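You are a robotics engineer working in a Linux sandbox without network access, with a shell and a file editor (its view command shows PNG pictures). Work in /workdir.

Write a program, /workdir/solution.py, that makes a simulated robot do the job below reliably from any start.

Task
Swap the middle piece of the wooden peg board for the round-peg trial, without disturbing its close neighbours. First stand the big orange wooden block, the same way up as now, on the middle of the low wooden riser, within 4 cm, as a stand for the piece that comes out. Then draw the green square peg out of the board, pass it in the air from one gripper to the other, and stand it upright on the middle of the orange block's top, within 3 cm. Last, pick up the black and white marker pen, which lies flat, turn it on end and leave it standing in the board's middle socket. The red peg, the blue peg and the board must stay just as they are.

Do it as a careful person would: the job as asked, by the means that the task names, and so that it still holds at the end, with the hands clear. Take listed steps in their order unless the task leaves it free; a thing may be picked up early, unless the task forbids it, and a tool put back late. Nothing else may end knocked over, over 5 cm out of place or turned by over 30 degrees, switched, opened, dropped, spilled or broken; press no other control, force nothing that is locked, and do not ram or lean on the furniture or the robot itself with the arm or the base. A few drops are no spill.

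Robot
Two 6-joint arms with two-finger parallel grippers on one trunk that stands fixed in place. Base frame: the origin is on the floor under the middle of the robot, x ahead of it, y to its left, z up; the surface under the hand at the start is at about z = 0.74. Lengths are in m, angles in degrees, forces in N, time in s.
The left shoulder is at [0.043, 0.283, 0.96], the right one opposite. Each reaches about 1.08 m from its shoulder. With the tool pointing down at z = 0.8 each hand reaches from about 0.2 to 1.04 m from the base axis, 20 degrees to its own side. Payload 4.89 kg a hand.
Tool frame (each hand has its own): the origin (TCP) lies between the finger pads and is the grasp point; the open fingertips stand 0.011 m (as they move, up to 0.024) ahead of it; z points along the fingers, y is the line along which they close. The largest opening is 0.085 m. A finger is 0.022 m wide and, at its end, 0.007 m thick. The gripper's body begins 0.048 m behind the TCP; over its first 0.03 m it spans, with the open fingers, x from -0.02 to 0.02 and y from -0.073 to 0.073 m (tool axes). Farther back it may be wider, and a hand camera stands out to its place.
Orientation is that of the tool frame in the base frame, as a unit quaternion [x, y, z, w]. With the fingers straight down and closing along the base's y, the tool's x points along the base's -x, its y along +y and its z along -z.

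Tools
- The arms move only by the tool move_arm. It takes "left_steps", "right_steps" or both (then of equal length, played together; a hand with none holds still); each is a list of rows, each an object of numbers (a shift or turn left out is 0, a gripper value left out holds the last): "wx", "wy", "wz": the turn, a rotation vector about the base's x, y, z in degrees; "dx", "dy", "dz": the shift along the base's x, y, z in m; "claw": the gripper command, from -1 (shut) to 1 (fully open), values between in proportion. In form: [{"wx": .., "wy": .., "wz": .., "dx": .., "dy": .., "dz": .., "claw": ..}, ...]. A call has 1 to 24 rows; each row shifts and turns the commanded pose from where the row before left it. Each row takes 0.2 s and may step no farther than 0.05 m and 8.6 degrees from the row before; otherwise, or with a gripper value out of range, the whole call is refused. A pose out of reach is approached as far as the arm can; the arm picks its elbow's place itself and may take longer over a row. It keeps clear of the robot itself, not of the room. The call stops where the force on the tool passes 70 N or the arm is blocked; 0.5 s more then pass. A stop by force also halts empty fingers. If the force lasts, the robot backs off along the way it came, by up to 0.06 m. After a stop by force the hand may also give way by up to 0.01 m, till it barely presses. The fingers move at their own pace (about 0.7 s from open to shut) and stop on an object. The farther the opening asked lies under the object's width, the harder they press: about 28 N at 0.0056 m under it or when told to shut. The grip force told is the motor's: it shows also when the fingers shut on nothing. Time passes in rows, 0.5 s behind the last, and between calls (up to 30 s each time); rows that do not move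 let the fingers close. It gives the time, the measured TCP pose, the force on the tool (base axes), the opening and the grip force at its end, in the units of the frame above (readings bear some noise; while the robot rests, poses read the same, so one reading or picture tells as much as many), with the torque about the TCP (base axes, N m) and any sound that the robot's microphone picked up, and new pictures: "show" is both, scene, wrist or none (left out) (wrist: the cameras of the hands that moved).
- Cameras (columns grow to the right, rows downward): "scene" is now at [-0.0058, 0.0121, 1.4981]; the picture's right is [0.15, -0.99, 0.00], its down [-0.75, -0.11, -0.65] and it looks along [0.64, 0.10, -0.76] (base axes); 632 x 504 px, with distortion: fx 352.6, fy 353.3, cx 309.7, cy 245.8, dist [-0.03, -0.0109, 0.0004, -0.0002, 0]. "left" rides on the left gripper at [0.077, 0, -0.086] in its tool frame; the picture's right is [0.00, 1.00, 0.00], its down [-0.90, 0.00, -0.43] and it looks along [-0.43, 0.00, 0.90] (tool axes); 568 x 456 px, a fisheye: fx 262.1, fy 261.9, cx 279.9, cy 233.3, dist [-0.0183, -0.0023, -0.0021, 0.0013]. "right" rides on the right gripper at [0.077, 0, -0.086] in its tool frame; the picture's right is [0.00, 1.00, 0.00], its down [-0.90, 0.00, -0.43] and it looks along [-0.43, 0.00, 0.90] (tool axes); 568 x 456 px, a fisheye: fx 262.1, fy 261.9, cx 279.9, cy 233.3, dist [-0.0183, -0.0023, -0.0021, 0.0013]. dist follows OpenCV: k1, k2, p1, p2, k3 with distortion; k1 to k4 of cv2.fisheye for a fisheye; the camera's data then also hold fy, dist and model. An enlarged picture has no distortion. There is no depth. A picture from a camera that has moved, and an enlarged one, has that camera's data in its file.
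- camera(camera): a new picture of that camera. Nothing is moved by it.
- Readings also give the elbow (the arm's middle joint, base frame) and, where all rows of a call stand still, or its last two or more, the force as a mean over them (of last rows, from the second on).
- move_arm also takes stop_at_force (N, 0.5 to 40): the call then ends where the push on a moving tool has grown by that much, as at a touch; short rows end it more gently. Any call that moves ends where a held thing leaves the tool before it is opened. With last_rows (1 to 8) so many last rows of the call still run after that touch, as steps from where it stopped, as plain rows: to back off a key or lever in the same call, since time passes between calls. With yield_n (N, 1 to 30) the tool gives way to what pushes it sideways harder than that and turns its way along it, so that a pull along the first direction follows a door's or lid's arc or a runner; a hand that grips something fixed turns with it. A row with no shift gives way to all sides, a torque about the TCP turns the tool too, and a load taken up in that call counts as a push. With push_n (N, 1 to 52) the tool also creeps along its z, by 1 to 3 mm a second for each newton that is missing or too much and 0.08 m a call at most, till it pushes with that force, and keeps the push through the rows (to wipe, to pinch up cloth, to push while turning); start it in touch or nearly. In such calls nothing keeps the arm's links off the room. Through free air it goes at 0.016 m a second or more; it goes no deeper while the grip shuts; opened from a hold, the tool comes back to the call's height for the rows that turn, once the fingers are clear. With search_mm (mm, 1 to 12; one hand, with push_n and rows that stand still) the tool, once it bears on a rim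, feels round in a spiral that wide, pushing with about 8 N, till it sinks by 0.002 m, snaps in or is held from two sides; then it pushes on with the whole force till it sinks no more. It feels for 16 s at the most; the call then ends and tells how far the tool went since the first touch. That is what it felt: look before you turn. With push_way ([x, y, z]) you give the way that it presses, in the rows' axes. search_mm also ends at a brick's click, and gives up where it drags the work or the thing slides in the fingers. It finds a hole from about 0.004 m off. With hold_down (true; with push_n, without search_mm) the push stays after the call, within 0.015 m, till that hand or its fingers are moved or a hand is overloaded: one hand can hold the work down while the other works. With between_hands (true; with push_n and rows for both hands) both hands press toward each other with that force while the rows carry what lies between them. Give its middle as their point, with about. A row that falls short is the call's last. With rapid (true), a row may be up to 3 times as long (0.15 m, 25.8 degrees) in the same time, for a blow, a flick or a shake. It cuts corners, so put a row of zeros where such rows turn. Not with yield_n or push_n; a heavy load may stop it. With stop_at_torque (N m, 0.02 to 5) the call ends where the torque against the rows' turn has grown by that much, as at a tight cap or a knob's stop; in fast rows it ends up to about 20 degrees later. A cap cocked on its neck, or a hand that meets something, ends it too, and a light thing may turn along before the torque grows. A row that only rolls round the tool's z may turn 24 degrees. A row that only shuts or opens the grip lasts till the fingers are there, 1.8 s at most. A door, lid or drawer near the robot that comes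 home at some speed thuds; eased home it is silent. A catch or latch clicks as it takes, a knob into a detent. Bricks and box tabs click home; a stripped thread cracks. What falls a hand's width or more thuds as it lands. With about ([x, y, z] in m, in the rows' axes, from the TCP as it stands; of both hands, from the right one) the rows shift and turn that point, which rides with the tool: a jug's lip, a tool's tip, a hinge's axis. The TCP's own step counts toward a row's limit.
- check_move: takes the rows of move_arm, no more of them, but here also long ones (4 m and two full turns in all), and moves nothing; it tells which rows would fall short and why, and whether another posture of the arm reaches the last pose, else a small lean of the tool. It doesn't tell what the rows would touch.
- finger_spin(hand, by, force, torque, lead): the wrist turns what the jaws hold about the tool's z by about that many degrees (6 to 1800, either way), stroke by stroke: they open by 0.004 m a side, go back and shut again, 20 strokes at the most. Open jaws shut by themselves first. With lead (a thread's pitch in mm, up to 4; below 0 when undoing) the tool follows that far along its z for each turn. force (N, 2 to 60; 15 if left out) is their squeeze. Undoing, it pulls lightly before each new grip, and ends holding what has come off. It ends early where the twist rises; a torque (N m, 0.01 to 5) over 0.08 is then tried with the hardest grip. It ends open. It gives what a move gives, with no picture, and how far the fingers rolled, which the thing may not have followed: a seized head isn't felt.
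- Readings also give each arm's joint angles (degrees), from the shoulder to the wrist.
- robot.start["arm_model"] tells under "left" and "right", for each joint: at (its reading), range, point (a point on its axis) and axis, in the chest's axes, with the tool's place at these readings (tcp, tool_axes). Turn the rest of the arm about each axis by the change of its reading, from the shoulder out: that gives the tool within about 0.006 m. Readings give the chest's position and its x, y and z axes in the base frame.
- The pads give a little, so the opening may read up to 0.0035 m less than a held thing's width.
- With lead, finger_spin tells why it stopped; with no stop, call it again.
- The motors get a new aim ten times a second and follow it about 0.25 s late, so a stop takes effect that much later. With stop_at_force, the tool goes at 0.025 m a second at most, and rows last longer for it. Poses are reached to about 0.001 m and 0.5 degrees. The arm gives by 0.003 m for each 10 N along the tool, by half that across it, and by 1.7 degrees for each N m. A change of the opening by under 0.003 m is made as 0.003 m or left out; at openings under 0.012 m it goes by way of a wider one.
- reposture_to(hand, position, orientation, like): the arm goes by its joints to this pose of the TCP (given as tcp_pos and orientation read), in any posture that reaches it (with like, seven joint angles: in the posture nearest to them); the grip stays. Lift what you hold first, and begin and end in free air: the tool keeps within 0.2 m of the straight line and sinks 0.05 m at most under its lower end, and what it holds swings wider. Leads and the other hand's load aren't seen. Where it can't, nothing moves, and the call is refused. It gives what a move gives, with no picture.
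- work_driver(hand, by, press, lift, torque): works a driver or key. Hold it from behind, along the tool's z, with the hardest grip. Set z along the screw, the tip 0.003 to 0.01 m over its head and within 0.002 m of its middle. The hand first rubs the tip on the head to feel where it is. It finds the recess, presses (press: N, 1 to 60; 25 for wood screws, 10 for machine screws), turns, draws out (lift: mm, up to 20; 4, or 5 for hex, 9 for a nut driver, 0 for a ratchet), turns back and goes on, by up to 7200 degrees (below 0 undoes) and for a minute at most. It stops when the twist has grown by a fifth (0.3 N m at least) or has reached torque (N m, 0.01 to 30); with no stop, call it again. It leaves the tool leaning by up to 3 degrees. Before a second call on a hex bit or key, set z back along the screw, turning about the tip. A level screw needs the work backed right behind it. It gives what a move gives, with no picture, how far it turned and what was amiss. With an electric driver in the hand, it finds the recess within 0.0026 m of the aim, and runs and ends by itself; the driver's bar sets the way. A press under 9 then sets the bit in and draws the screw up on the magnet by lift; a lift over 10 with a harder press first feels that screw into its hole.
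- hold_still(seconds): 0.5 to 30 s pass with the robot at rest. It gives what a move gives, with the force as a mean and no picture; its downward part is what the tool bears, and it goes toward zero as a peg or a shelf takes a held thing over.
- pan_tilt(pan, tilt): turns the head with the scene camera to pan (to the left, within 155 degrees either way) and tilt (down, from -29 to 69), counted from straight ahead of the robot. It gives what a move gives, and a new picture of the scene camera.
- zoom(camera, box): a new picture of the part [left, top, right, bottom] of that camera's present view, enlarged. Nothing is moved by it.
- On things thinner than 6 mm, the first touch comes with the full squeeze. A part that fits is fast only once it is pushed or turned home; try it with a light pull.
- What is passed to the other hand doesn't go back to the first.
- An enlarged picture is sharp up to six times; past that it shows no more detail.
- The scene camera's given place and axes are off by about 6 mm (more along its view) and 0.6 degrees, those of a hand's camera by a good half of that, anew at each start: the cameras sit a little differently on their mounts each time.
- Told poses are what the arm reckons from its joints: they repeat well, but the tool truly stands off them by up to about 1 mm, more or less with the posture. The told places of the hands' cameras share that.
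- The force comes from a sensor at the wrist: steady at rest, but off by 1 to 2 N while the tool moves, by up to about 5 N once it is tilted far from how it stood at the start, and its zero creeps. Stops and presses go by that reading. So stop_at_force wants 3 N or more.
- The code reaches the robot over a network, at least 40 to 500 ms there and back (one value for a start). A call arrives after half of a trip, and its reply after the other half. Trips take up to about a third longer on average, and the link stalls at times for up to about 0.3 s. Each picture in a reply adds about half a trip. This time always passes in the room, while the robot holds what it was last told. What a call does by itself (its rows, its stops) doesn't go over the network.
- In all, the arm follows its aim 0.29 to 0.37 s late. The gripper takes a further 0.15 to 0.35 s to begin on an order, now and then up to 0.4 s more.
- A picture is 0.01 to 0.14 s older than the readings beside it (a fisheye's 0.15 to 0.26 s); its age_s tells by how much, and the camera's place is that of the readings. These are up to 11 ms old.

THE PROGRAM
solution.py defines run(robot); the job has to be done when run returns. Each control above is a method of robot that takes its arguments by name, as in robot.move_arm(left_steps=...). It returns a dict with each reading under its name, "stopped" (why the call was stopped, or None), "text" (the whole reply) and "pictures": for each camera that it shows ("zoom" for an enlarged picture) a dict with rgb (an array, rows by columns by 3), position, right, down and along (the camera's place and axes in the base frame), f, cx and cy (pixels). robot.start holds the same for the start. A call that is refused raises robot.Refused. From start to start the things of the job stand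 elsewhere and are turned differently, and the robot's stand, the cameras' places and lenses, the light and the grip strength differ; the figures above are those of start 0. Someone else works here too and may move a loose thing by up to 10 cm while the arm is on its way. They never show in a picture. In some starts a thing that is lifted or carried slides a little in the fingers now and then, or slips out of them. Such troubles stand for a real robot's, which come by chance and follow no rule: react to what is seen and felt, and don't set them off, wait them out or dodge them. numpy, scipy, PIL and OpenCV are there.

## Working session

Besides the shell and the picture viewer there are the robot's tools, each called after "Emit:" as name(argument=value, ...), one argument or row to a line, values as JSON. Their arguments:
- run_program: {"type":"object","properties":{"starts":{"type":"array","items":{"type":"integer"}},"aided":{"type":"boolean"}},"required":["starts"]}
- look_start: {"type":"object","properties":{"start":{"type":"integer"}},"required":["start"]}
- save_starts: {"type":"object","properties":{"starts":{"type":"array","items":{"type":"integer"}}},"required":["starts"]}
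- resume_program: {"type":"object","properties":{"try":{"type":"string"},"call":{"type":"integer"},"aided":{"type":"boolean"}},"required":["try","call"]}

Start 0 reads:
clock: 0.0
left_tcp_pos: [0.5905, 0.2183, 1.1284]
left_orientation: [0.0, 1.0, 0.0, 0.0]
left_ft_force: [0.0, 0.0, 0.0]
left_moment: [0.0, 0.0, 0.0]
left_gripper_width: 0.0853
left_grip_force: 0.1
left_joint angles: [7.1, 8.1, 0.0, 83.4, 91.5, 90.0, 7.1]
left_elbow: [0.1179, 0.4059, 1.3809]
right_tcp_pos: [0.6869, -0.3, 1.0441]
right_orientation: [0.0, 1.0, 0.0, 0.0]
right_ft_force: [0.0, 0.0, 0.0]
right_moment: [0.0, 0.0, 0.0]
right_gripper_width: 0.0853
right_grip_force: 0.2
right_joint angles: [-1.3, 19.1, 0.0, 81.9, 101.1, 90.0, -1.2]
right_elbow: [0.1991, -0.4161, 1.3608]
chest position: [0.0001, 0.0001, 0.9599]
chest axes: [[1.0, -0.0002, 0.0], [0.0002, 1.0, 0.0], [0.0, 0.0, 1.0]]
head pan, tilt: [8.6, 49.7]
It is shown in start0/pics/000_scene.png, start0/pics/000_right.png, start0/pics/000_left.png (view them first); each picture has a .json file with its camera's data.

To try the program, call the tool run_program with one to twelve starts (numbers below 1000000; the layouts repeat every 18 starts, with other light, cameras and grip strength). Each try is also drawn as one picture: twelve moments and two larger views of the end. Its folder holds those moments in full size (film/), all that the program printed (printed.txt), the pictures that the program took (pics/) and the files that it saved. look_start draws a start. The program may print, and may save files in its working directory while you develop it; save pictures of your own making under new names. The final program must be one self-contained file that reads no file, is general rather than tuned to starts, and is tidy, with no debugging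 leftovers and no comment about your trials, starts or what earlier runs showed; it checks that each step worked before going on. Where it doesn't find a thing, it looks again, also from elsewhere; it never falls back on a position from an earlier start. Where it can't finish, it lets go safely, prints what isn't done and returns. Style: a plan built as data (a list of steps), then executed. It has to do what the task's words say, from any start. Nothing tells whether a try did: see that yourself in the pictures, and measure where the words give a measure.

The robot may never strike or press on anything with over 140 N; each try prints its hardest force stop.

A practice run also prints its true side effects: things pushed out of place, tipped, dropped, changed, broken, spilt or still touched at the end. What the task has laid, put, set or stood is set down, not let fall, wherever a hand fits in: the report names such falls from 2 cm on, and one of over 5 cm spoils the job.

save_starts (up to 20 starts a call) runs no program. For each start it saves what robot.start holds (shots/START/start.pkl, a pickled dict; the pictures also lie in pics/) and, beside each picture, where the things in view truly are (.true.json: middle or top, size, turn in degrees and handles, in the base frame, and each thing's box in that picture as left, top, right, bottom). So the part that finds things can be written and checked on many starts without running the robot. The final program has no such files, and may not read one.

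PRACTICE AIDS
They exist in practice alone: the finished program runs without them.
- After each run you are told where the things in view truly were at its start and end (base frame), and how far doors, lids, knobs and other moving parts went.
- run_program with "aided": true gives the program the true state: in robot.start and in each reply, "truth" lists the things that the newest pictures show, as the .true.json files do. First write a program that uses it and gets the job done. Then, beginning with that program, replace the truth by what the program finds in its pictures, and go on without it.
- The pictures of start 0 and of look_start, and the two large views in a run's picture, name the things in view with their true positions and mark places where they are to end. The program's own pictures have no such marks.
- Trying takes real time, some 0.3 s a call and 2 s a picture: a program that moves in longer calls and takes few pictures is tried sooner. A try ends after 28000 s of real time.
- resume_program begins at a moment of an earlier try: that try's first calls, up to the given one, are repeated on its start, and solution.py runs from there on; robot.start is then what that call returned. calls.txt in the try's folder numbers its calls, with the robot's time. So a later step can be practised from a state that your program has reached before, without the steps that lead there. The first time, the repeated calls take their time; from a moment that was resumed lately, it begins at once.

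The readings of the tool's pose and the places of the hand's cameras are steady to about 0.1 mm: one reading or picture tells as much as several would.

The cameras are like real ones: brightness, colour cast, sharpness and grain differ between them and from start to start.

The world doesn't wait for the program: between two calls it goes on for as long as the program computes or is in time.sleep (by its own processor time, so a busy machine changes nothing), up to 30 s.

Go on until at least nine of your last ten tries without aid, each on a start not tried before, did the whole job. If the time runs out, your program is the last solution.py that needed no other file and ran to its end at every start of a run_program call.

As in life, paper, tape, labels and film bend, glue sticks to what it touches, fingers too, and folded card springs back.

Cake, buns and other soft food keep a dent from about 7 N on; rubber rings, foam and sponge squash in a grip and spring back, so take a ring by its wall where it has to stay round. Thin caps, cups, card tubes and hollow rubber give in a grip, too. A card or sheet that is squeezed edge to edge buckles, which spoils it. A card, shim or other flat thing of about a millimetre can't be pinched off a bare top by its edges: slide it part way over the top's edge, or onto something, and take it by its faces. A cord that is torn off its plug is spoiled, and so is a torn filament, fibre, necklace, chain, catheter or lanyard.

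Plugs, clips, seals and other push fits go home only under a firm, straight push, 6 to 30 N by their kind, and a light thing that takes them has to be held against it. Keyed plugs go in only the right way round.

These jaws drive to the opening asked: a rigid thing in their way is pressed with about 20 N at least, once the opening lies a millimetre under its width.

```bash
cd /workdir; ls -laR . | head -50; cat start0/pics/*.json; nproc; free -g; python3 -c "import numpy, scipy, cv2, PIL, sys; print(sys.version, numpy.__version__, scipy.__version__, cv2.__version__, PIL.__version__)"
```

```text
.:
total 16
drwxr-xr-x  4 agent agent 4096 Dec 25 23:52 .
drwxr-xr-x 22 root  root  4096 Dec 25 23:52 ..
drwxr-xr-x  2 agent agent 4096 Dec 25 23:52 pics
drwxr-xr-x  3 agent agent 4096 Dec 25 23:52 start0

./pics:
total 8
drwxr-xr-x 2 agent agent 4096 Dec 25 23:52 .
drwxr-xr-x 4 agent agent 4096 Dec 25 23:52 ..

./start0:
total 12
drwxr-xr-x 3 agent agent 4096 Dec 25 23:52 .
drwxr-xr-x 4 agent agent 4096 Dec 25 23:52 ..
drwxr-xr-x 2 agent agent 4096 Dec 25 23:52 pics

./start0/pics:
total 1208
drwxr-xr-x 2 agent agent   4096 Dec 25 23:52 .
drwxr-xr-x 3 agent agent   4096 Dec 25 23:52 ..
-rw-r--r-- 1 agent agent    271 Jan  1  1970 000_left.json
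-rw-r--r-- 1 agent agent 357359 Jan  1  1970 000_left.png
-rw-r--r-- 1 agent agent    274 Jan  1  1970 000_right.json
-rw-r--r-- 1 agent agent 331988 Jan  1  1970 000_right.png
-rw-r--r-- 1 agent agent    275 Jan  1  1970 000_scene.json
-rw-r--r-- 1 agent agent 519849 Jan  1  1970 000_scene.png
{"position": [0.5135, 0.2184, 1.2141], "right": [-0.0, 1.0, -0.002], "down": [0.9026, 0.0009, 0.4305], "along": [0.4305, -0.0018, -0.9026], "f": 262.1, "cx": 279.9, "cy": 233.3, "fy": 261.9, "dist": [-0.0183, -0.0023, -0.0021, 0.0013], "model": "fisheye", "age_s": 0.187}{"position": [0.6097, -0.2995, 1.1302], "right": [-0.0001, 1.0, -0.0025], "down": [0.902, 0.0012, 0.4318], "along": [0.4318, -0.0022, -0.902], "f": 262.1, "cx": 279.9, "cy": 233.3, "fy": 261.9, "dist": [-0.0183, -0.0023, -0.0021, 0.0013], "model": "fisheye", "age_s": 0.196}{"position": [-0.0058, 0.0121, 1.4981], "right": [0.1486, -0.9889, 0.0], "down": [-0.7539, -0.1133, -0.6471], "along": [0.64, 0.0962, -0.7624], "f": 352.6, "cx": 309.7, "cy": 245.8, "fy": 353.3, "dist": [-0.03, -0.0109, 0.0004, -0.0002, 0], "model": "radial", "age_s": 0.045}2
               total        used        free      shared  buff/cache   available
Mem:               3           0           3           0           0           3
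Swap:              0           0           0
3.13.15 (main, Aug  5 2026, 12:25:43) [GCC 15.3.0] 2.3.5 1.16.1 4.12.0 12.3.0
```

View /workdir/start0/pics/000_scene.png

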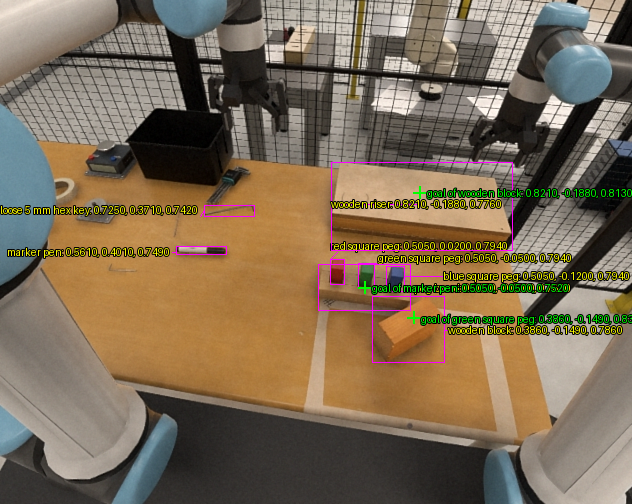

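View /workdir/start0/pics/000_right.png

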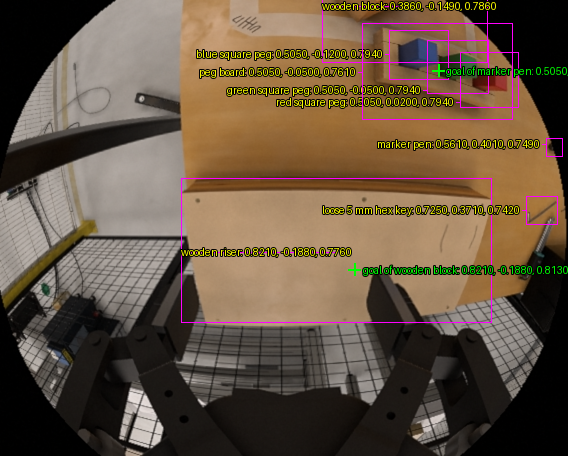

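View /workdir/start0/pics/000_left.png

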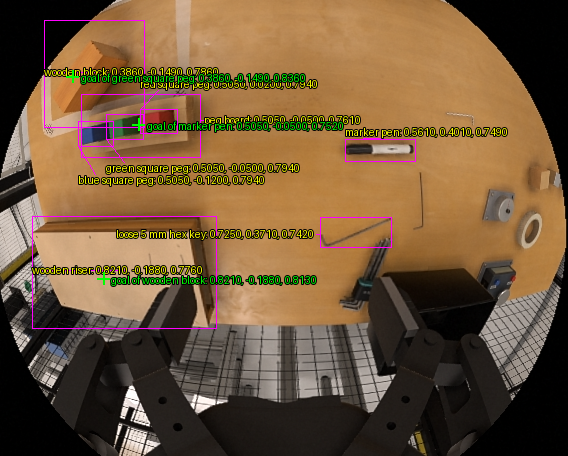

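Emit:
save_starts(
  starts=[0,1,2,3,4,5,6,7,8,9,10,11,12,13,14,15,16,17],
)

```text
shots/0: start.pkl, pics/000_scene.true.json, pics/000_right.true.json, pics/000_left.true.json
shots/1: start.pkl, pics/000_scene.true.json, pics/000_right.true.json, pics/000_left.true.json
shots/2: start.pkl, pics/000_scene.true.json, pics/000_right.true.json, pics/000_left.true.json
shots/3: start.pkl, pics/000_scene.true.json, pics/000_right.true.json, pics/000_left.true.json
shots/4: start.pkl, pics/000_scene.true.json, pics/000_right.true.json, pics/000_left.true.json
shots/5: start.pkl, pics/000_scene.true.json, pics/000_right.true.json, pics/000_left.true.json
shots/6: start.pkl, pics/000_scene.true.json, pics/000_right.true.json, pics/000_left.true.json
shots/7: start.pkl, pics/000_scene.true.json, pics/000_right.true.json, pics/000_left.true.json
shots/8: start.pkl, pics/000_scene.true.json, pics/000_right.true.json, pics/000_left.true.json
shots/9: start.pkl, pics/000_scene.true.json, pics/000_right.true.json, pics/000_left.true.json
shots/10: start.pkl, pics/000_scene.true.json, pics/000_right.true.json, pics/000_left.true.json
shots/11: start.pkl, pics/000_scene.true.json, pics/000_right.true.json, pics/000_left.true.json
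shots/12: start.pkl, pics/000_scene.true.json, pics/000_right.true.json, pics/000_left.true.json
shots/13: start.pkl, pics/000_scene.true.json, pics/000_right.true.json, pics/000_left.true.json
shots/14: start.pkl, pics/000_scene.true.json, pics/000_right.true.json, pics/000_left.true.json
shots/15: start.pkl, pics/000_scene.true.json, pics/000_right.true.json, pics/000_left.true.json
shots/16: start.pkl, pics/000_scene.true.json, pics/000_right.true.json, pics/000_left.true.json
shots/17: start.pkl, pics/000_scene.true.json, pics/000_right.true.json, pics/000_left.true.json
```

```bash
cd /workdir; ls shots/0 shots/0/pics; cat shots/0/pics/000_scene.true.json; echo; python3 -c "
import pickle, numpy as np, pprint
s=pickle.load(open('shots/0/start.pkl','rb'))
for k,v in s.items():
    if k=='pictures':
        for c,p in v.items():
            print(c,{a:(b.shape if hasattr(b,'shape') and a=='rgb' else b) for a,b in p.items()})
    else:
        print(repr(k),':',pprint.pformat(v,width=200))
"
```

```text
shots/0:
pics
start.pkl

shots/0/pics:
000_left.json
000_left.png
000_left.true.json
000_right.json
000_right.png
000_right.true.json
000_scene.json
000_scene.png
000_scene.true.json
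{"time_s": 0.0, "things": [{"name": "wooden block", "centre": [0.386, -0.149, 0.786], "size": [0.135, 0.055, 0.093], "yaw": -52.0, "tilt": 0, "foot_top_z": [0.74, 0.833], "box": [372, 296, 444, 362]}, {"name": "wooden riser", "top": [0.821, -0.188, 0.813], "size": [0.44, 0.2], "yaw": -90.0}, {"name": "green square peg", "centre": [0.505, -0.05, 0.794], "size": [0.03, 0.03, 0.085], "yaw": -90.0, "tilt": 0, "foot_top_z": [0.752, 0.837], "box": [358, 263, 374, 288]}, {"name": "marker pen", "centre": [0.561, 0.401, 0.749], "size": [0.135, 0.02, 0.018], "yaw": -84.0, "tilt": 0, "foot_top_z": [0.74, 0.758], "box": [176, 246, 226, 254]}, {"name": "middle peg socket", "top": [0.505, -0.05, 0.752], "size": [0.034, 0.034], "yaw": -90.0}, {"name": "red square peg", "centre": [0.505, 0.02, 0.794], "size": [0.03, 0.03, 0.085], "yaw": -90.0, "tilt": 0, "foot_top_z": [0.752, 0.837], "box": [330, 259, 344, 284]}, {"name": "blue square peg", "centre": [0.505, -0.12, 0.794], "size": [0.03, 0.03, 0.085], "yaw": -90.0, "tilt": 0, "foot_top_z": [0.752, 0.837], "box": [386, 266, 404, 291]}, {"name": "wooden riser", "centre": [0.821, -0.188, 0.776], "size": [0.487, 0.238, 0.073], "yaw": -90.0, "tilt": 0, "foot_top_z": [0.74, 0.813], "box": [331, 162, 512, 250]}, {"name": "peg board", "centre": [0.505, -0.05, 0.761], "size": [0.22, 0.08, 0.042], "yaw": -90.0, "tilt": 0, "foot_top_z": [0.74, 0.782], "box": [318, 264, 410, 310]}, {"name": "loose 5 mm hex key", "centre": [0.725, 0.371, 0.742], "size": [0.152, 0.031, 0.005], "yaw": -65.0, "tilt": 0, "foot_top_z": [0.74, 0.745], "box": [204, 205, 254, 216]}]}
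'stopped' : None
'text' : ('clock: 0.0\n'
 'left_tcp_pos: [0.5905, 0.2183, 1.1284]\n'
 'left_orientation: [0.0, 1.0, 0.0, 0.0]\n'
 'left_ft_force: [0.0, 0.0, 0.0]\n'
 'left_moment: [0.0, 0.0, 0.0]\n'
 'left_gripper_width: 0.0853\n'
 'left_grip_force: 0.1\n'
 'left_joint angles: [7.1, 8.1, 0.0, 83.4, 91.5, 90.0, 7.1]\n'
 'left_elbow: [0.1179, 0.4059, 1.3809]\n'
 'right_tcp_pos: [0.6869, -0.3, 1.0441]\n'
 'right_orientation: [0.0, 1.0, 0.0, 0.0]\n'
 'right_ft_force: [0.0, 0.0, 0.0]\n'
 'right_moment: [0.0, 0.0, 0.0]\n'
 'right_gripper_width: 0.0853\n'
 'right_grip_force: 0.2\n'
 'right_joint angles: [-1.3, 19.1, 0.0, 81.9, 101.1, 90.0, -1.2]\n'
 'right_elbow: [0.1991, -0.4161, 1.3608]\n'
 'chest position: [0.0001, 0.0001, 0.9599]\n'
 'chest axes: [[1.0, -0.0002, 0.0], [0.0002, 1.0, 0.0], [0.0, 0.0, 1.0]]\n'
 'head pan, tilt: [8.6, 49.7]')
'clock' : 0.0
'left_tcp_pos' : [0.5905, 0.2183, 1.1284]
'left_orientation' : [0.0, 1.0, 0.0, 0.0]
'left_ft_force' : [0.0, 0.0, 0.0]
'left_moment' : [0.0, 0.0, 0.0]
'left_gripper_width' : 0.0853
'left_grip_force' : 0.1
'left_joint angles' : [7.1, 8.1, 0.0, 83.4, 91.5, 90.0, 7.1]
'left_elbow' : [0.1179, 0.4059, 1.3809]
'right_tcp_pos' : [0.6869, -0.3, 1.0441]
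'right_orientation' : [0.0, 1.0, 0.0, 0.0]
'right_ft_force' : [0.0, 0.0, 0.0]
'right_moment' : [0.0, 0.0, 0.0]
'right_gripper_width' : 0.0853
'right_grip_force' : 0.2
'right_joint angles' : [-1.3, 19.1, 0.0, 81.9, 101.1, 90.0, -1.2]
'right_elbow' : [0.1991, -0.4161, 1.3608]
'chest position' : [0.0001, 0.0001, 0.9599]
'chest axes' : [[1.0, -0.0002, 0.0], [0.0002, 1.0, 0.0], [0.0, 0.0, 1.0]]
'head pan, tilt' : [8.6, 49.7]
scene {'position': array([-0.0058,  0.0121,  1.4981]), 'right': array([ 0.1486, -0.9889,  0.    ]), 'down': array([-0.7539, -0.1133, -0.6471]), 'along': array([ 0.64  ,  0.0962, -0.7624]), 'f': 352.6, 'cx': 309.7, 'cy': 245.8, 'fy': 353.3, 'dist': array([-0.03  , -0.0109,  0.0004, -0.0002,  0.    ]), 'model': 'radial', 'age_s': 0.045, 'rgb': (504, 632, 3)}
right {'position': array([ 0.6097, -0.2995,  1.1302]), 'right': array([-1.0e-04,  1.0e+00, -2.5e-03]), 'down': array([0.902 , 0.0012, 0.4318]), 'along': array([ 0.4318, -0.0022, -0.902 ]), 'f': 262.1, 'cx': 279.9, 'cy': 233.3, 'fy': 261.9, 'dist': array([-0.0183, -0.0023, -0.0021,  0.0013]), 'model': 'fisheye', 'age_s': 0.196, 'rgb': (456, 568, 3)}
left {'position': array([0.5135, 0.2184, 1.2141]), 'right': array([-0.   ,  1.   , -0.002]), 'down': array([9.026e-01, 9.000e-04, 4.305e-01]), 'along': array([ 0.4305, -0.0018, -0.9026]), 'f': 262.1, 'cx': 279.9, 'cy': 233.3, 'fy': 261.9, 'dist': array([-0.0183, -0.0023, -0.0021,  0.0013]), 'model': 'fisheye', 'age_s': 0.187, 'rgb': (456, 568, 3)}
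'arm_model' : {'left': {'at': [7.13, 8.08, 0.0, 83.45, 91.49, 89.97, 7.12],
          'axis': [[0.0, 0.0, -1.0], [0.1241, 0.9923, 0.0], [0.0, 0.0, 0.0], [0.1241, 0.9923, 0.0], [-0.1241, -0.9923, 0.0], [0.9923, -0.1241, -0.0006], [0.0007, 0.0004, 1.0]],
          'point': [[0.06, 0.42, 0.0], [0.0429, 0.2831, 0.0], [0.0429, 0.2831, 0.0], [0.1184, 0.4056, 0.4208], [0.5072, 0.357, 0.4104], [0.4915, 0.231, 0.4104], [0.5906, 0.2186, 0.3103]],
          'range': [[-170.0, 170.0], [-95.0, 112.0], [0.0, 0.0], [2.0, 164.0], [-66.0, 273.0], [-170.0, 170.0], [-175.0, 175.0]],
          'slides': [False, False, False, False, False, False, False],
          'tcp': [0.5905, 0.2185, 0.1683],
          'tool_axes': [[-1.0, 0.0001, 0.0007], [0.0001, 1.0, -0.0004], [-0.0007, -0.0004, -1.0]]},
 'right': {'at': [-1.25, 19.14, 0.0, 81.94, 101.11, 90.01, -1.24],
           'axis': [[0.0, 0.0, 1.0], [0.0218, 0.9998, 0.0], [0.0, 0.0, 0.0], [0.0218, 0.9998, 0.0], [-0.0218, -0.9998, 0.0], [-0.9998, 0.0218, -0.0004], [0.0004, -0.0002, -1.0]],
           'point': [[0.06, -0.42, 0.0], [0.063, -0.282, 0.0], [0.063, -0.282, 0.0], [0.1995, -0.416, 0.4015], [0.5841, -0.4244, 0.3262], [0.5869, -0.2975, 0.3262], [0.6869, -0.2997, 0.2262]],
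           'range': [[-170.0, 170.0], [-95.0, 112.0], [0.0, 0.0], [2.0, 164.0], [-66.0, 273.0], [-170.0, 170.0], [-175.0, 175.0]],
           'slides': [False, False, False, False, False, False, False],
           'tcp': [0.687, -0.2997, 0.0842],
           'tool_axes': [[-1.0, 0.0003, -0.0004], [0.0003, 1.0, -0.0002], [0.0004, -0.0002, -1.0]]}}
```

```bash
cd /workdir; mkdir -p dev; cat > dev/summ.py <<'E'
import pickle, json, numpy as np, sys
for i in map(int,sys.argv[1:]):
    s=pickle.load(open(f'shots/{i}/start.pkl','rb'))
    th={}
    for c in ['scene','left','right']:
        for t in json.load(open(f'shots/{i}/pics/000_{c}.true.json'))['things']:
            th.setdefault((t['name'],'centre' in t),t)
    print(i,'L',s['left_tcp_pos'],s['left_orientation'],'R',s['right_tcp_pos'],s['right_orientation'],s['head pan, tilt'],s['chest position'],s['chest axes'][0])
    for k,t in sorted(th.items()):
        print('    ',k[0].ljust(22),t.get('centre',t.get('top')),t['size'],t['yaw'],t.get('tilt'),t.get('foot_top_z'))
E
python3 dev/summ.py $(seq 0 17)
python3 -c "
from PIL import Image
for part in range(3):
    W=Image.new('RGB',(632*3,504*2))
    for k in range(6):
        W.paste(Image.open(f'shots/{part*6+k}/pics/000_scene.png'),(632*(k%3),504*(k//3)))
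    W.save(f'dev/scenes{part}.png')
"
```

```text
0 L [0.5905, 0.2183, 1.1284] [0.0, 1.0, 0.0, 0.0] R [0.6869, -0.3, 1.0441] [0.0, 1.0, 0.0, 0.0] [8.6, 49.7] [0.0001, 0.0001, 0.9599] [1.0, -0.0002, 0.0]
     blue square peg        [0.505, -0.12, 0.794] [0.03, 0.03, 0.085] -90.0 0 [0.752, 0.837]
     green square peg       [0.505, -0.05, 0.794] [0.03, 0.03, 0.085] -90.0 0 [0.752, 0.837]
     loose 5 mm hex key     [0.725, 0.371, 0.742] [0.152, 0.031, 0.005] -65.0 0 [0.74, 0.745]
     marker pen             [0.561, 0.401, 0.749] [0.135, 0.02, 0.018] -84.0 0 [0.74, 0.758]
     middle peg socket      [0.505, -0.05, 0.752] [0.034, 0.034] -90.0 None None
     peg board              [0.505, -0.05, 0.761] [0.22, 0.08, 0.042] -90.0 0 [0.74, 0.782]
     red square peg         [0.505, 0.02, 0.794] [0.03, 0.03, 0.085] -90.0 0 [0.752, 0.837]
     wooden block           [0.386, -0.149, 0.786] [0.135, 0.055, 0.093] -52.0 0 [0.74, 0.833]
     wooden riser           [0.821, -0.188, 0.813] [0.44, 0.2] -90.0 None None
     wooden riser           [0.821, -0.188, 0.776] [0.487, 0.238, 0.073] -90.0 0 [0.74, 0.813]
1 L [0.6915, 0.269, 1.0473] [0.0, 1.0, 0.0, 0.0] R [0.6124, -0.3596, 1.0559] [0.0, 1.0, -0.002, 0.001] [-12.2, 49.3] [0.0002, 0.0001, 0.96] [1.0, -0.0002, 0.0]
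     4 mm hex key           [0.878, 0.393, 0.749] [0.028, 0.004, 0.152] -101.0 90 [0.746, 0.751]
     6 mm hex key           [0.882, 0.394, 0.749] [0.043, 0.006, 0.173] -101.0 90 [0.745, 0.752]
     7 mm hex key           [0.886, 0.4, 0.746] [0.05, 0.007, 0.191] -101.0 90 [0.74, 0.753]
     8 mm hex key           [0.893, 0.411, 0.747] [0.049, 0.008, 0.205] -101.0 90 [0.739, 0.754]
     blue square peg        [0.599, -0.12, 0.794] [0.03, 0.03, 0.085] -90.0 0 [0.752, 0.837]
     dark hex key           [0.716, 0.503, 0.741] [0.125, 0.026, 0.003] 15.0 0 [0.74, 0.743]
     green square peg       [0.599, -0.05, 0.794] [0.03, 0.03, 0.085] -90.0 0 [0.752, 0.837]
     hex key holder         [0.924, 0.41, 0.755] [0.047, 0.029, 0.048] -101.0 90 [0.74, 0.769]
     loose 5 mm hex key     [0.775, 0.371, 0.742] [0.152, 0.031, 0.005] -65.0 0 [0.74, 0.745]
     marker pen             [0.557, 0.216, 0.749] [0.135, 0.02, 0.018] -166.0 0 [0.74, 0.758]
     middle peg socket      [0.599, -0.05, 0.752] [0.034, 0.034] -90.0 None None
     peg board              [0.599, -0.05, 0.761] [0.22, 0.08, 0.042] -90.0 0 [0.74, 0.782]
     red square peg         [0.599, 0.02, 0.794] [0.03, 0.03, 0.085] -90.0 0 [0.752, 0.837]
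     wooden block           [0.344, -0.057, 0.786] [0.135, 0.055, 0.093] -147.0 0 [0.74, 0.833]
     wooden riser           [0.915, -0.188, 0.813] [0.44, 0.2] -90.0 None None
     wooden riser           [0.915, -0.188, 0.776] [0.487, 0.238, 0.073] -90.0 0 [0.74, 0.813]
2 L [0.6568, 0.2223, 1.0303] [0.0, 1.0, 0.0, 0.0] R [0.4803, -0.2884, 1.124] [0.0, 1.0, 0.0, 0.0] [-3.6, 44.0] [-0.0002, -0.0001, 0.9599] [1.0, -0.0002, 0.0]
     4 mm hex key           [0.878, 0.343, 0.749] [0.028, 0.004, 0.152] -101.0 90 [0.746, 0.751]
     6 mm hex key           [0.882, 0.344, 0.749] [0.043, 0.006, 0.173] -101.0 90 [0.745, 0.752]
     7 mm hex key           [0.886, 0.35, 0.746] [0.05, 0.007, 0.191] -101.0 90 [0.74, 0.753]
     8 mm hex key           [0.893, 0.361, 0.747] [0.049, 0.008, 0.205] -101.0 90 [0.739, 0.754]
     blue square peg        [0.592, -0.17, 0.794] [0.03, 0.03, 0.085] -90.0 0 [0.752, 0.837]
     dark hex key           [0.716, 0.453, 0.741] [0.125, 0.026, 0.003] 15.0 0 [0.74, 0.743]
     green square peg       [0.592, -0.1, 0.794] [0.03, 0.03, 0.085] -90.0 0 [0.752, 0.837]
     hex key holder         [0.924, 0.36, 0.755] [0.047, 0.029, 0.048] -101.0 90 [0.74, 0.769]
     loose 5 mm hex key     [0.775, 0.321, 0.742] [0.152, 0.031, 0.005] -65.0 0 [0.74, 0.745]
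     marker pen             [0.626, 0.212, 0.749] [0.135, 0.02, 0.018] -101.0 0 [0.74, 0.758]
     middle peg socket      [0.592, -0.1, 0.752] [0.034, 0.034] -90.0 None None
     peg board              [0.592, -0.1, 0.761] [0.22, 0.08, 0.042] -90.0 0 [0.74, 0.782]
     red square peg         [0.592, -0.03, 0.794] [0.03, 0.03, 0.085] -90.0 0 [0.752, 0.837]
     wooden block           [0.375, -0.136, 0.786] [0.135, 0.055, 0.093] 78.0 0 [0.74, 0.833]
     wooden riser           [0.908, -0.238, 0.813] [0.44, 0.2] -90.0 None None
3 L [0.5094, 0.5097, 1.0627] [0.0, 1.0, 0.0, 0.0] R [0.5589, -0.0463, 1.0361] [0.0, 1.0, 0.001, 0.0] [15.2, 48.4] [0.0001, -0.0002, 0.9601] [1.0, -0.0002, 0.0]
     blue square peg        [0.58, 0.117, 0.794] [0.03, 0.03, 0.085] -90.0 0 [0.752, 0.837]
     dark hex key           [0.666, 0.603, 0.741] [0.125, 0.026, 0.003] 15.0 0 [0.74, 0.743]
     green square peg       [0.58, 0.187, 0.794] [0.03, 0.03, 0.085] -90.0 0 [0.752, 0.837]
     loose 5 mm hex key     [0.725, 0.471, 0.742] [0.152, 0.031, 0.005] -65.0 0 [0.74, 0.745]
     marker pen             [0.471, 0.54, 0.749] [0.135, 0.02, 0.018] -87.0 0 [0.74, 0.758]
     middle peg socket      [0.58, 0.187, 0.752] [0.034, 0.034] -90.0 None None
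     peg board              [0.58, 0.187, 0.761] [0.22, 0.08, 0.042] -90.0 0 [0.74, 0.782]
     red square peg         [0.58, 0.257, 0.794] [0.03, 0.03, 0.085] -90.0 0 [0.752, 0.837]
     thin hex key           [0.475, 0.69, 0.741] [0.079, 0.021, 0.003] 97.0 0 [0.74, 0.742]
     wooden block           [0.409, 0.022, 0.786] [0.135, 0.055, 0.093] 143.0 0 [0.74, 0.833]
     wooden riser           [0.896, 0.049, 0.813] [0.44, 0.2] -90.0 None None
     wooden riser           [0.896, 0.049, 0.776] [0.487, 0.238, 0.073] -90.0 0 [0.74, 0.813]
4 L [0.6059, 0.1663, 1.0773] [0.0, 1.0, -0.001, 0.001] R [0.6728, -0.3976, 1.0445] [0.001, 1.0, -0.001, 0.0] [1.4, 55.7] [-0.0001, 0.0001, 0.96] [1.0, -0.0002, 0.0]
     4 mm hex key           [0.828, 0.343, 0.749] [0.028, 0.004, 0.152] -101.0 90 [0.746, 0.751]
     blue square peg        [0.58, -0.095, 0.794] [0.03, 0.03, 0.085] -90.0 0 [0.752, 0.837]
     green square peg       [0.58, -0.025, 0.794] [0.03, 0.03, 0.085] -90.0 0 [0.752, 0.837]
     loose 5 mm hex key     [0.725, 0.321, 0.742] [0.152, 0.031, 0.005] -65.0 0 [0.74, 0.745]
     marker pen             [0.281, 0.228, 0.749] [0.135, 0.02, 0.018] -155.0 0 [0.74, 0.758]
     middle peg socket      [0.58, -0.025, 0.752] [0.034, 0.034] -90.0 None None
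     peg board              [0.58, -0.025, 0.761] [0.22, 0.08, 0.042] -90.0 0 [0.74, 0.782]
     red square peg         [0.58, 0.045, 0.794] [0.03, 0.03, 0.085] -90.0 0 [0.752, 0.837]
     wooden block           [0.301, -0.088, 0.786] [0.135, 0.055, 0.093] 48.0 0 [0.74, 0.833]
     wooden riser           [0.896, -0.163, 0.813] [0.44, 0.2] -90.0 None None
     wooden riser           [0.896, -0.163, 0.776] [0.487, 0.238, 0.073] -90.0 0 [0.74, 0.813]
5 L [0.5034, 0.247, 1.0661] [0.0, 1.0, 0.0, 0.0] R [0.6264, -0.2143, 1.083] [0.0, 1.0, 0.0, -0.001] [-1.2, 47.6] [-0.0002, 0.0, 0.96] [1.0, -0.0002, 0.0]
     blue square peg        [0.499, -0.07, 0.794] [0.03, 0.03, 0.085] -90.0 0 [0.752, 0.837]
     green square peg       [0.499, 0.0, 0.794] [0.03, 0.03, 0.085] -90.0 0 [0.752, 0.837]
     loose 5 mm hex key     [0.725, 0.421, 0.742] [0.152, 0.031, 0.005] -65.0 0 [0.74, 0.745]
     marker pen             [0.369, 0.351, 0.749] [0.135, 0.02, 0.018] -110.0 0 [0.74, 0.758]
     middle peg socket      [0.499, 0.0, 0.752] [0.034, 0.034] -90.0 None None
     peg board              [0.499, 0.0, 0.761] [0.22, 0.08, 0.042] -90.0 0 [0.74, 0.782]
     red square peg         [0.499, 0.07, 0.794] [0.03, 0.03, 0.085] -90.0 0 [0.752, 0.837]
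     wooden block           [0.316, -0.05, 0.786] [0.135, 0.055, 0.093] 57.0 0 [0.74, 0.833]
     wooden riser           [0.815, -0.138, 0.813] [0.44, 0.2] -90.0 None None
     wooden riser           [0.815, -0.138, 0.776] [0.487, 0.238, 0.073] -90.0 0 [0.74, 0.813]
6 L [0.5906, 0.2044, 1.0463] [0.0, 1.0, 0.0, 0.0] R [0.6238, -0.3474, 1.066] [0.0, 1.0, 0.0, 0.0] [2.7, 55.0] [0.0, -0.0, 0.96] [1.0, -0.0002, 0.0]
     4 mm hex key           [0.878, 0.343, 0.749] [0.028, 0.004, 0.152] -101.0 90 [0.746, 0.751]
     blue square peg        [0.63, -0.1, 0.794] [0.03, 0.03, 0.085] -90.0 0 [0.752, 0.837]
     dark hex key           [0.716, 0.453, 0.741] [0.125, 0.026, 0.003] 15.0 0 [0.74, 0.743]
     green square peg       [0.63, -0.03, 0.794] [0.03, 0.03, 0.085] -90.0 0 [0.752, 0.837]
     loose 5 mm hex key     [0.775, 0.321, 0.742] [0.152, 0.031, 0.005] -65.0 0 [0.74, 0.745]
     marker pen             [0.425, 0.209, 0.749] [0.135, 0.02, 0.018] 125.0 0 [0.74, 0.758]
     middle peg socket      [0.63, -0.03, 0.752] [0.034, 0.034] -90.0 None None
     peg board              [0.63, -0.03, 0.761] [0.22, 0.08, 0.042] -90.0 0 [0.74, 0.782]
     red square peg         [0.63, 0.04, 0.794] [0.03, 0.03, 0.085] -90.0 0 [0.752, 0.837]
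     wooden block           [0.354, -0.042, 0.786] [0.135, 0.055, 0.093] 61.0 0 [0.74, 0.833]
     wooden riser           [0.946, -0.168, 0.813] [0.44, 0.2] -90.0 None None
7 L [0.5049, 0.5084, 1.0678] [0.001, 1.0, 0.0, 0.001] R [0.4737, -0.0184, 1.0989] [0.0, 1.0, 0.0, 0.0] [6.7, 45.1] [0.0, -0.0002, 0.9601] [1.0, -0.0002, 0.0]
     blue square peg        [0.68, 0.109, 0.794] [0.03, 0.03, 0.085] -90.0 0 [0.752, 0.837]
     dark hex key           [0.766, 0.553, 0.741] [0.125, 0.026, 0.003] 15.0 0 [0.74, 0.743]
     green square peg       [0.68, 0.179, 0.794] [0.03, 0.03, 0.085] -90.0 0 [0.752, 0.837]
     marker pen             [0.409, 0.489, 0.749] [0.135, 0.02, 0.018] 159.0 0 [0.74, 0.758]
     middle peg socket      [0.68, 0.179, 0.752] [0.034, 0.034] -90.0 None None
     peg board              [0.68, 0.179, 0.761] [0.22, 0.08, 0.042] -90.0 0 [0.74, 0.782]
     red square peg         [0.68, 0.249, 0.794] [0.03, 0.03, 0.085] -90.0 0 [0.752, 0.837]
     thin hex key           [0.575, 0.64, 0.741] [0.079, 0.021, 0.003] 97.0 0 [0.74, 0.742]
     wooden block           [0.439, 0.232, 0.786] [0.135, 0.055, 0.093] 13.0 0 [0.74, 0.833]
     wooden riser           [0.996, 0.04, 0.813] [0.44, 0.2] -90.0 None None
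8 L [0.5333, 0.5472, 1.0513] [0.0, 1.0, -0.001, -0.001] R [0.5608, -0.0092, 1.0708] [0.001, 1.0, 0.0, 0.002] [23.8, 43.6] [-0.0001, -0.0001, 0.9599] [1.0, -0.0002, 0.0]
     blue square peg        [0.68, 0.17, 0.794] [0.03, 0.03, 0.085] -90.0 0 [0.752, 0.837]
     dark hex key           [0.766, 0.603, 0.741] [0.125, 0.026, 0.003] 15.0 0 [0.74, 0.743]
     green square peg       [0.68, 0.24, 0.794] [0.03, 0.03, 0.085] -90.0 0 [0.752, 0.837]
     loose 5 mm hex key     [0.825, 0.471, 0.742] [0.152, 0.031, 0.005] -65.0 0 [0.74, 0.745]
     marker pen             [0.441, 0.595, 0.749] [0.135, 0.02, 0.018] 90.0 0 [0.74, 0.758]
     middle peg socket      [0.68, 0.24, 0.752] [0.034, 0.034] -90.0 None None
     peg board              [0.68, 0.24, 0.761] [0.22, 0.08, 0.042] -90.0 0 [0.74, 0.782]
     red square peg         [0.68, 0.31, 0.794] [0.03, 0.03, 0.085] -90.0 0 [0.752, 0.837]
     thin hex key           [0.575, 0.69, 0.741] [0.079, 0.021, 0.003] 97.0 0 [0.74, 0.742]
     wooden block           [0.439, 0.293, 0.786] [0.135, 0.055, 0.093] 13.0 0 [0.74, 0.833]
     wooden riser           [0.996, 0.101, 0.813] [0.44, 0.2] -90.0 None None
9 L [0.5481, 0.1137, 1.1022] [0.0, 1.0, 0.0, 0.0] R [0.5216, -0.3089, 1.1071] [0.001, 1.0, 0.0, 0.001] [0.3, 42.4] [0.0001, -0.0, 0.9601] [1.0, 0.0, 0.0]
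     blue square peg        [0.558, -0.22, 0.794] [0.03, 0.03, 0.085] -90.0 0 [0.752, 0.837]
     green square peg       [0.558, -0.15, 0.794] [0.03, 0.03, 0.085] -90.0 0 [0.752, 0.837]
     marker pen             [0.448, 0.261, 0.749] [0.135, 0.02, 0.018] -128.0 0 [0.74, 0.758]
     middle peg socket      [0.558, -0.15, 0.752] [0.034, 0.034] -90.0 None None
     peg board              [0.558, -0.15, 0.761] [0.22, 0.08, 0.042] -90.0 0 [0.74, 0.782]
     red square peg         [0.558, -0.08, 0.794] [0.03, 0.03, 0.085] -90.0 0 [0.752, 0.837]
     wooden block           [0.465, -0.16, 0.786] [0.135, 0.055, 0.093] -102.0 0 [0.74, 0.833]
     wooden riser           [0.874, -0.288, 0.813] [0.44, 0.2] -90.0 None None
10 L [0.5555, 0.0735, 1.0537] [0.0, 1.0, 0.0, 0.0] R [0.4832, -0.2845, 1.0991] [0.001, 1.0, 0.001, 0.0] [5.5, 49.6] [-0.0001, -0.0004, 0.96] [1.0, -0.0002, 0.0]
     blue square peg        [0.63, -0.179, 0.794] [0.03, 0.03, 0.085] -90.0 0 [0.752, 0.837]
     green square peg       [0.63, -0.109, 0.794] [0.03, 0.03, 0.085] -90.0 0 [0.752, 0.837]
     marker pen             [0.348, 0.295, 0.749] [0.135, 0.02, 0.018] 70.0 0 [0.74, 0.758]
     middle peg socket      [0.63, -0.109, 0.752] [0.034, 0.034] -90.0 None None
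     peg board              [0.63, -0.109, 0.761] [0.22, 0.08, 0.042] -90.0 0 [0.74, 0.782]
     red square peg         [0.63, -0.039, 0.794] [0.03, 0.03, 0.085] -90.0 0 [0.752, 0.837]
     wooden block           [0.384, -0.201, 0.786] [0.135, 0.055, 0.093] -87.0 0 [0.74, 0.833]
     wooden riser           [0.946, -0.247, 0.813] [0.44, 0.2] -90.0 None None
11 L [0.5481, 0.1191, 1.0443] [0.001, 1.0, 0.0, 0.0] R [0.5073, -0.2385, 1.1108] [0.0, 1.0, 0.0, 0.0] [-10.0, 53.1] [-0.0002, 0.0, 0.96] [1.0, -0.0002, 0.0]
     4 mm hex key           [0.828, 0.243, 0.749] [0.028, 0.004, 0.152] -101.0 90 [0.746, 0.751]
     6 mm hex key           [0.832, 0.244, 0.749] [0.043, 0.006, 0.173] -101.0 90 [0.745, 0.752]
     7 mm hex key           [0.835, 0.251, 0.746] [0.05, 0.007, 0.191] -101.0 90 [0.74, 0.753]
     blue square peg        [0.58, -0.152, 0.794] [0.03, 0.03, 0.085] -90.0 0 [0.752, 0.837]
     dark hex key           [0.666, 0.353, 0.741] [0.125, 0.026, 0.003] 15.0 0 [0.74, 0.743]
     green square peg       [0.58, -0.082, 0.794] [0.03, 0.03, 0.085] -90.0 0 [0.752, 0.837]
     loose 5 mm hex key     [0.725, 0.221, 0.742] [0.152, 0.031, 0.005] -65.0 0 [0.74, 0.745]
     marker pen             [0.291, 0.241, 0.749] [0.135, 0.02, 0.018] 177.0 0 [0.74, 0.758]
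     middle peg socket      [0.58, -0.082, 0.752] [0.034, 0.034] -90.0 None None
     peg board              [0.58, -0.082, 0.761] [0.22, 0.08, 0.042] -90.0 0 [0.74, 0.782]
     red square peg         [0.58, -0.012, 0.794] [0.03, 0.03, 0.085] -90.0 0 [0.752, 0.837]
     wooden block           [0.382, -0.145, 0.786] [0.135, 0.055, 0.093] -55.0 0 [0.74, 0.833]
     wooden riser           [0.896, -0.22, 0.813] [0.44, 0.2] -90.0 None None
12 L [0.5763, 0.5531, 1.0733] [0.001, 1.0, 0.0, 0.0] R [0.4728, -0.0331, 1.1084] [-0.001, 1.0, 0.0, 0.0] [15.9, 56.0] [0.0, -0.0, 0.96] [1.0, -0.0002, 0.0]
     blue square peg        [0.63, 0.152, 0.794] [0.03, 0.03, 0.085] -90.0 0 [0.752, 0.837]
     dark hex key           [0.716, 0.603, 0.741] [0.125, 0.026, 0.003] 15.0 0 [0.74, 0.743]
     green square peg       [0.63, 0.222, 0.794] [0.03, 0.03, 0.085] -90.0 0 [0.752, 0.837]
     loose 5 mm hex key     [0.775, 0.471, 0.742] [0.152, 0.031, 0.005] -65.0 0 [0.74, 0.745]
     marker pen             [0.501, 0.393, 0.749] [0.135, 0.02, 0.018] -126.0 0 [0.74, 0.758]
     middle peg socket      [0.63, 0.222, 0.752] [0.034, 0.034] -90.0 None None
     red square peg         [0.63, 0.292, 0.794] [0.03, 0.03, 0.085] -90.0 0 [0.752, 0.837]
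     thin hex key           [0.525, 0.69, 0.741] [0.079, 0.021, 0.003] 97.0 0 [0.74, 0.742]
     wooden block           [0.389, 0.275, 0.786] [0.135, 0.055, 0.093] 13.0 0 [0.74, 0.833]
     wooden riser           [0.946, 0.083, 0.813] [0.44, 0.2] -90.0 None None
13 L [0.6201, 0.3355, 1.0978] [0.0, 1.0, 0.0, 0.0] R [0.5234, -0.2006, 1.039] [0.0, 1.0, 0.0, 0.0] [-0.2, 52.0] [0.0002, 0.0001, 0.9597] [1.0, -0.0002, 0.0]
     blue square peg        [0.68, -0.028, 0.794] [0.03, 0.03, 0.085] -90.0 0 [0.752, 0.837]
     dark hex key           [0.766, 0.453, 0.741] [0.125, 0.026, 0.003] 15.0 0 [0.74, 0.743]
     green square peg       [0.68, 0.042, 0.794] [0.03, 0.03, 0.085] -90.0 0 [0.752, 0.837]
     loose 5 mm hex key     [0.825, 0.321, 0.742] [0.152, 0.031, 0.005] -65.0 0 [0.74, 0.745]
     marker pen             [0.556, 0.454, 0.749] [0.135, 0.02, 0.018] 12.0 0 [0.74, 0.758]
     middle peg socket      [0.68, 0.042, 0.752] [0.034, 0.034] -90.0 None None
     peg board              [0.68, 0.042, 0.761] [0.22, 0.08, 0.042] -90.0 0 [0.74, 0.782]
     red square peg         [0.68, 0.112, 0.794] [0.03, 0.03, 0.085] -90.0 0 [0.752, 0.837]
     thin hex key           [0.575, 0.54, 0.741] [0.079, 0.021, 0.003] 97.0 0 [0.74, 0.742]
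     wooden block           [0.345, -0.042, 0.786] [0.135, 0.055, 0.093] 94.0 0 [0.74, 0.833]
     wooden riser           [0.996, -0.096, 0.813] [0.44, 0.2] -90.0 None None
14 L [0.5936, 0.413, 1.0781] [0.002, 1.0, 0.001, 0.001] R [0.5515, -0.1018, 1.0341] [0.002, 1.0, 0.001, 0.001] [-0.2, 52.1] [0.0002, -0.0, 0.9603] [1.0, -0.0002, 0.0]
     blue square peg        [0.63, 0.074, 0.794] [0.03, 0.03, 0.085] -90.0 0 [0.752, 0.837]
     dark hex key           [0.716, 0.653, 0.741] [0.125, 0.026, 0.003] 15.0 0 [0.74, 0.743]
     green square peg       [0.63, 0.144, 0.794] [0.03, 0.03, 0.085] -90.0 0 [0.752, 0.837]
     loose 5 mm hex key     [0.775, 0.521, 0.742] [0.152, 0.031, 0.005] -65.0 0 [0.74, 0.745]
     marker pen             [0.347, 0.316, 0.749] [0.135, 0.02, 0.018] 59.0 0 [0.74, 0.758]
     middle peg socket      [0.63, 0.144, 0.752] [0.034, 0.034] -90.0 None None
     peg board              [0.63, 0.144, 0.761] [0.22, 0.08, 0.042] -90.0 0 [0.74, 0.782]
     red square peg         [0.63, 0.214, 0.794] [0.03, 0.03, 0.085] -90.0 0 [0.752, 0.837]
     wooden block           [0.472, -0.012, 0.786] [0.135, 0.055, 0.093] -71.0 0 [0.74, 0.833]
     wooden riser           [0.946, 0.006, 0.813] [0.44, 0.2] -90.0 None None
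15 L [0.4549, 0.4839, 1.038] [0.001, 1.0, 0.0, 0.0] R [0.4744, -0.0123, 1.1066] [0.0, 1.0, 0.0, 0.0] [13.1, 52.3] [-0.0001, 0.0001, 0.9601] [1.0, -0.0002, 0.0]
     blue square peg        [0.68, 0.121, 0.794] [0.03, 0.03, 0.085] -90.0 0 [0.752, 0.837]
     dark hex key           [0.766, 0.553, 0.741] [0.125, 0.026, 0.003] 15.0 0 [0.74, 0.743]
     green square peg       [0.68, 0.191, 0.794] [0.03, 0.03, 0.085] -90.0 0 [0.752, 0.837]
     marker pen             [0.442, 0.575, 0.749] [0.135, 0.02, 0.018] 42.0 0 [0.74, 0.758]
     middle peg socket      [0.68, 0.191, 0.752] [0.034, 0.034] -90.0 None None
     red square peg         [0.68, 0.261, 0.794] [0.03, 0.03, 0.085] -90.0 0 [0.752, 0.837]
     thin hex key           [0.575, 0.64, 0.741] [0.079, 0.021, 0.003] 97.0 0 [0.74, 0.742]
     wooden block           [0.439, 0.244, 0.786] [0.135, 0.055, 0.093] 13.0 0 [0.74, 0.833]
     wooden riser           [0.996, 0.052, 0.813] [0.44, 0.2] -90.0 None None
16 L [0.5358, 0.289, 1.0313] [0.0, 1.0, 0.0, 0.0] R [0.5075, -0.2378, 1.068] [0.0, 1.0, 0.0, 0.0] [-15.6, 44.2] [0.0001, -0.0001, 0.96] [1.0, -0.0002, 0.0]
     blue square peg        [0.63, -0.069, 0.794] [0.03, 0.03, 0.085] -90.0 0 [0.752, 0.837]
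     dark hex key           [0.716, 0.403, 0.741] [0.125, 0.026, 0.003] 15.0 0 [0.74, 0.743]
     green square peg       [0.63, 0.001, 0.794] [0.03, 0.03, 0.085] -90.0 0 [0.752, 0.837]
     loose 5 mm hex key     [0.775, 0.271, 0.742] [0.152, 0.031, 0.005] -65.0 0 [0.74, 0.745]
     marker pen             [0.525, 0.183, 0.749] [0.135, 0.02, 0.018] 151.0 0 [0.74, 0.758]
     middle peg socket      [0.63, 0.001, 0.752] [0.034, 0.034] -90.0 None None
     peg board              [0.63, 0.001, 0.761] [0.22, 0.08, 0.042] -90.0 0 [0.74, 0.782]
     red square peg         [0.63, 0.071, 0.794] [0.03, 0.03, 0.085] -90.0 0 [0.752, 0.837]
     thin hex key           [0.525, 0.49, 0.741] [0.079, 0.021, 0.003] 97.0 0 [0.74, 0.742]
     wooden block           [0.389, 0.054, 0.786] [0.135, 0.055, 0.093] 13.0 0 [0.74, 0.833]
     wooden riser           [0.946, -0.138, 0.813] [0.44, 0.2] -90.0 None None
17 L [0.4805, 0.3998, 1.1147] [0.0, 1.0, 0.0, 0.0] R [0.5562, -0.0675, 1.0985] [0.0, 1.0, 0.001, 0.0] [18.5, 54.6] [-0.0001, -0.0, 0.96] [1.0, -0.0002, 0.0]
     blue square peg        [0.68, 0.131, 0.794] [0.03, 0.03, 0.085] -90.0 0 [0.752, 0.837]
     green square peg       [0.68, 0.201, 0.794] [0.03, 0.03, 0.085] -90.0 0 [0.752, 0.837]
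     marker pen             [0.534, 0.413, 0.749] [0.135, 0.02, 0.018] -111.0 0 [0.74, 0.758]
     middle peg socket      [0.68, 0.201, 0.752] [0.034, 0.034] -90.0 None None
     peg board              [0.68, 0.201, 0.761] [0.22, 0.08, 0.042] -90.0 0 [0.74, 0.782]
     red square peg         [0.68, 0.271, 0.794] [0.03, 0.03, 0.085] -90.0 0 [0.752, 0.837]
     wooden block           [0.439, 0.254, 0.786] [0.135, 0.055, 0.093] 13.0 0 [0.74, 0.833]
     wooden riser           [0.996, 0.062, 0.813] [0.44, 0.2] -90.0 None None
```

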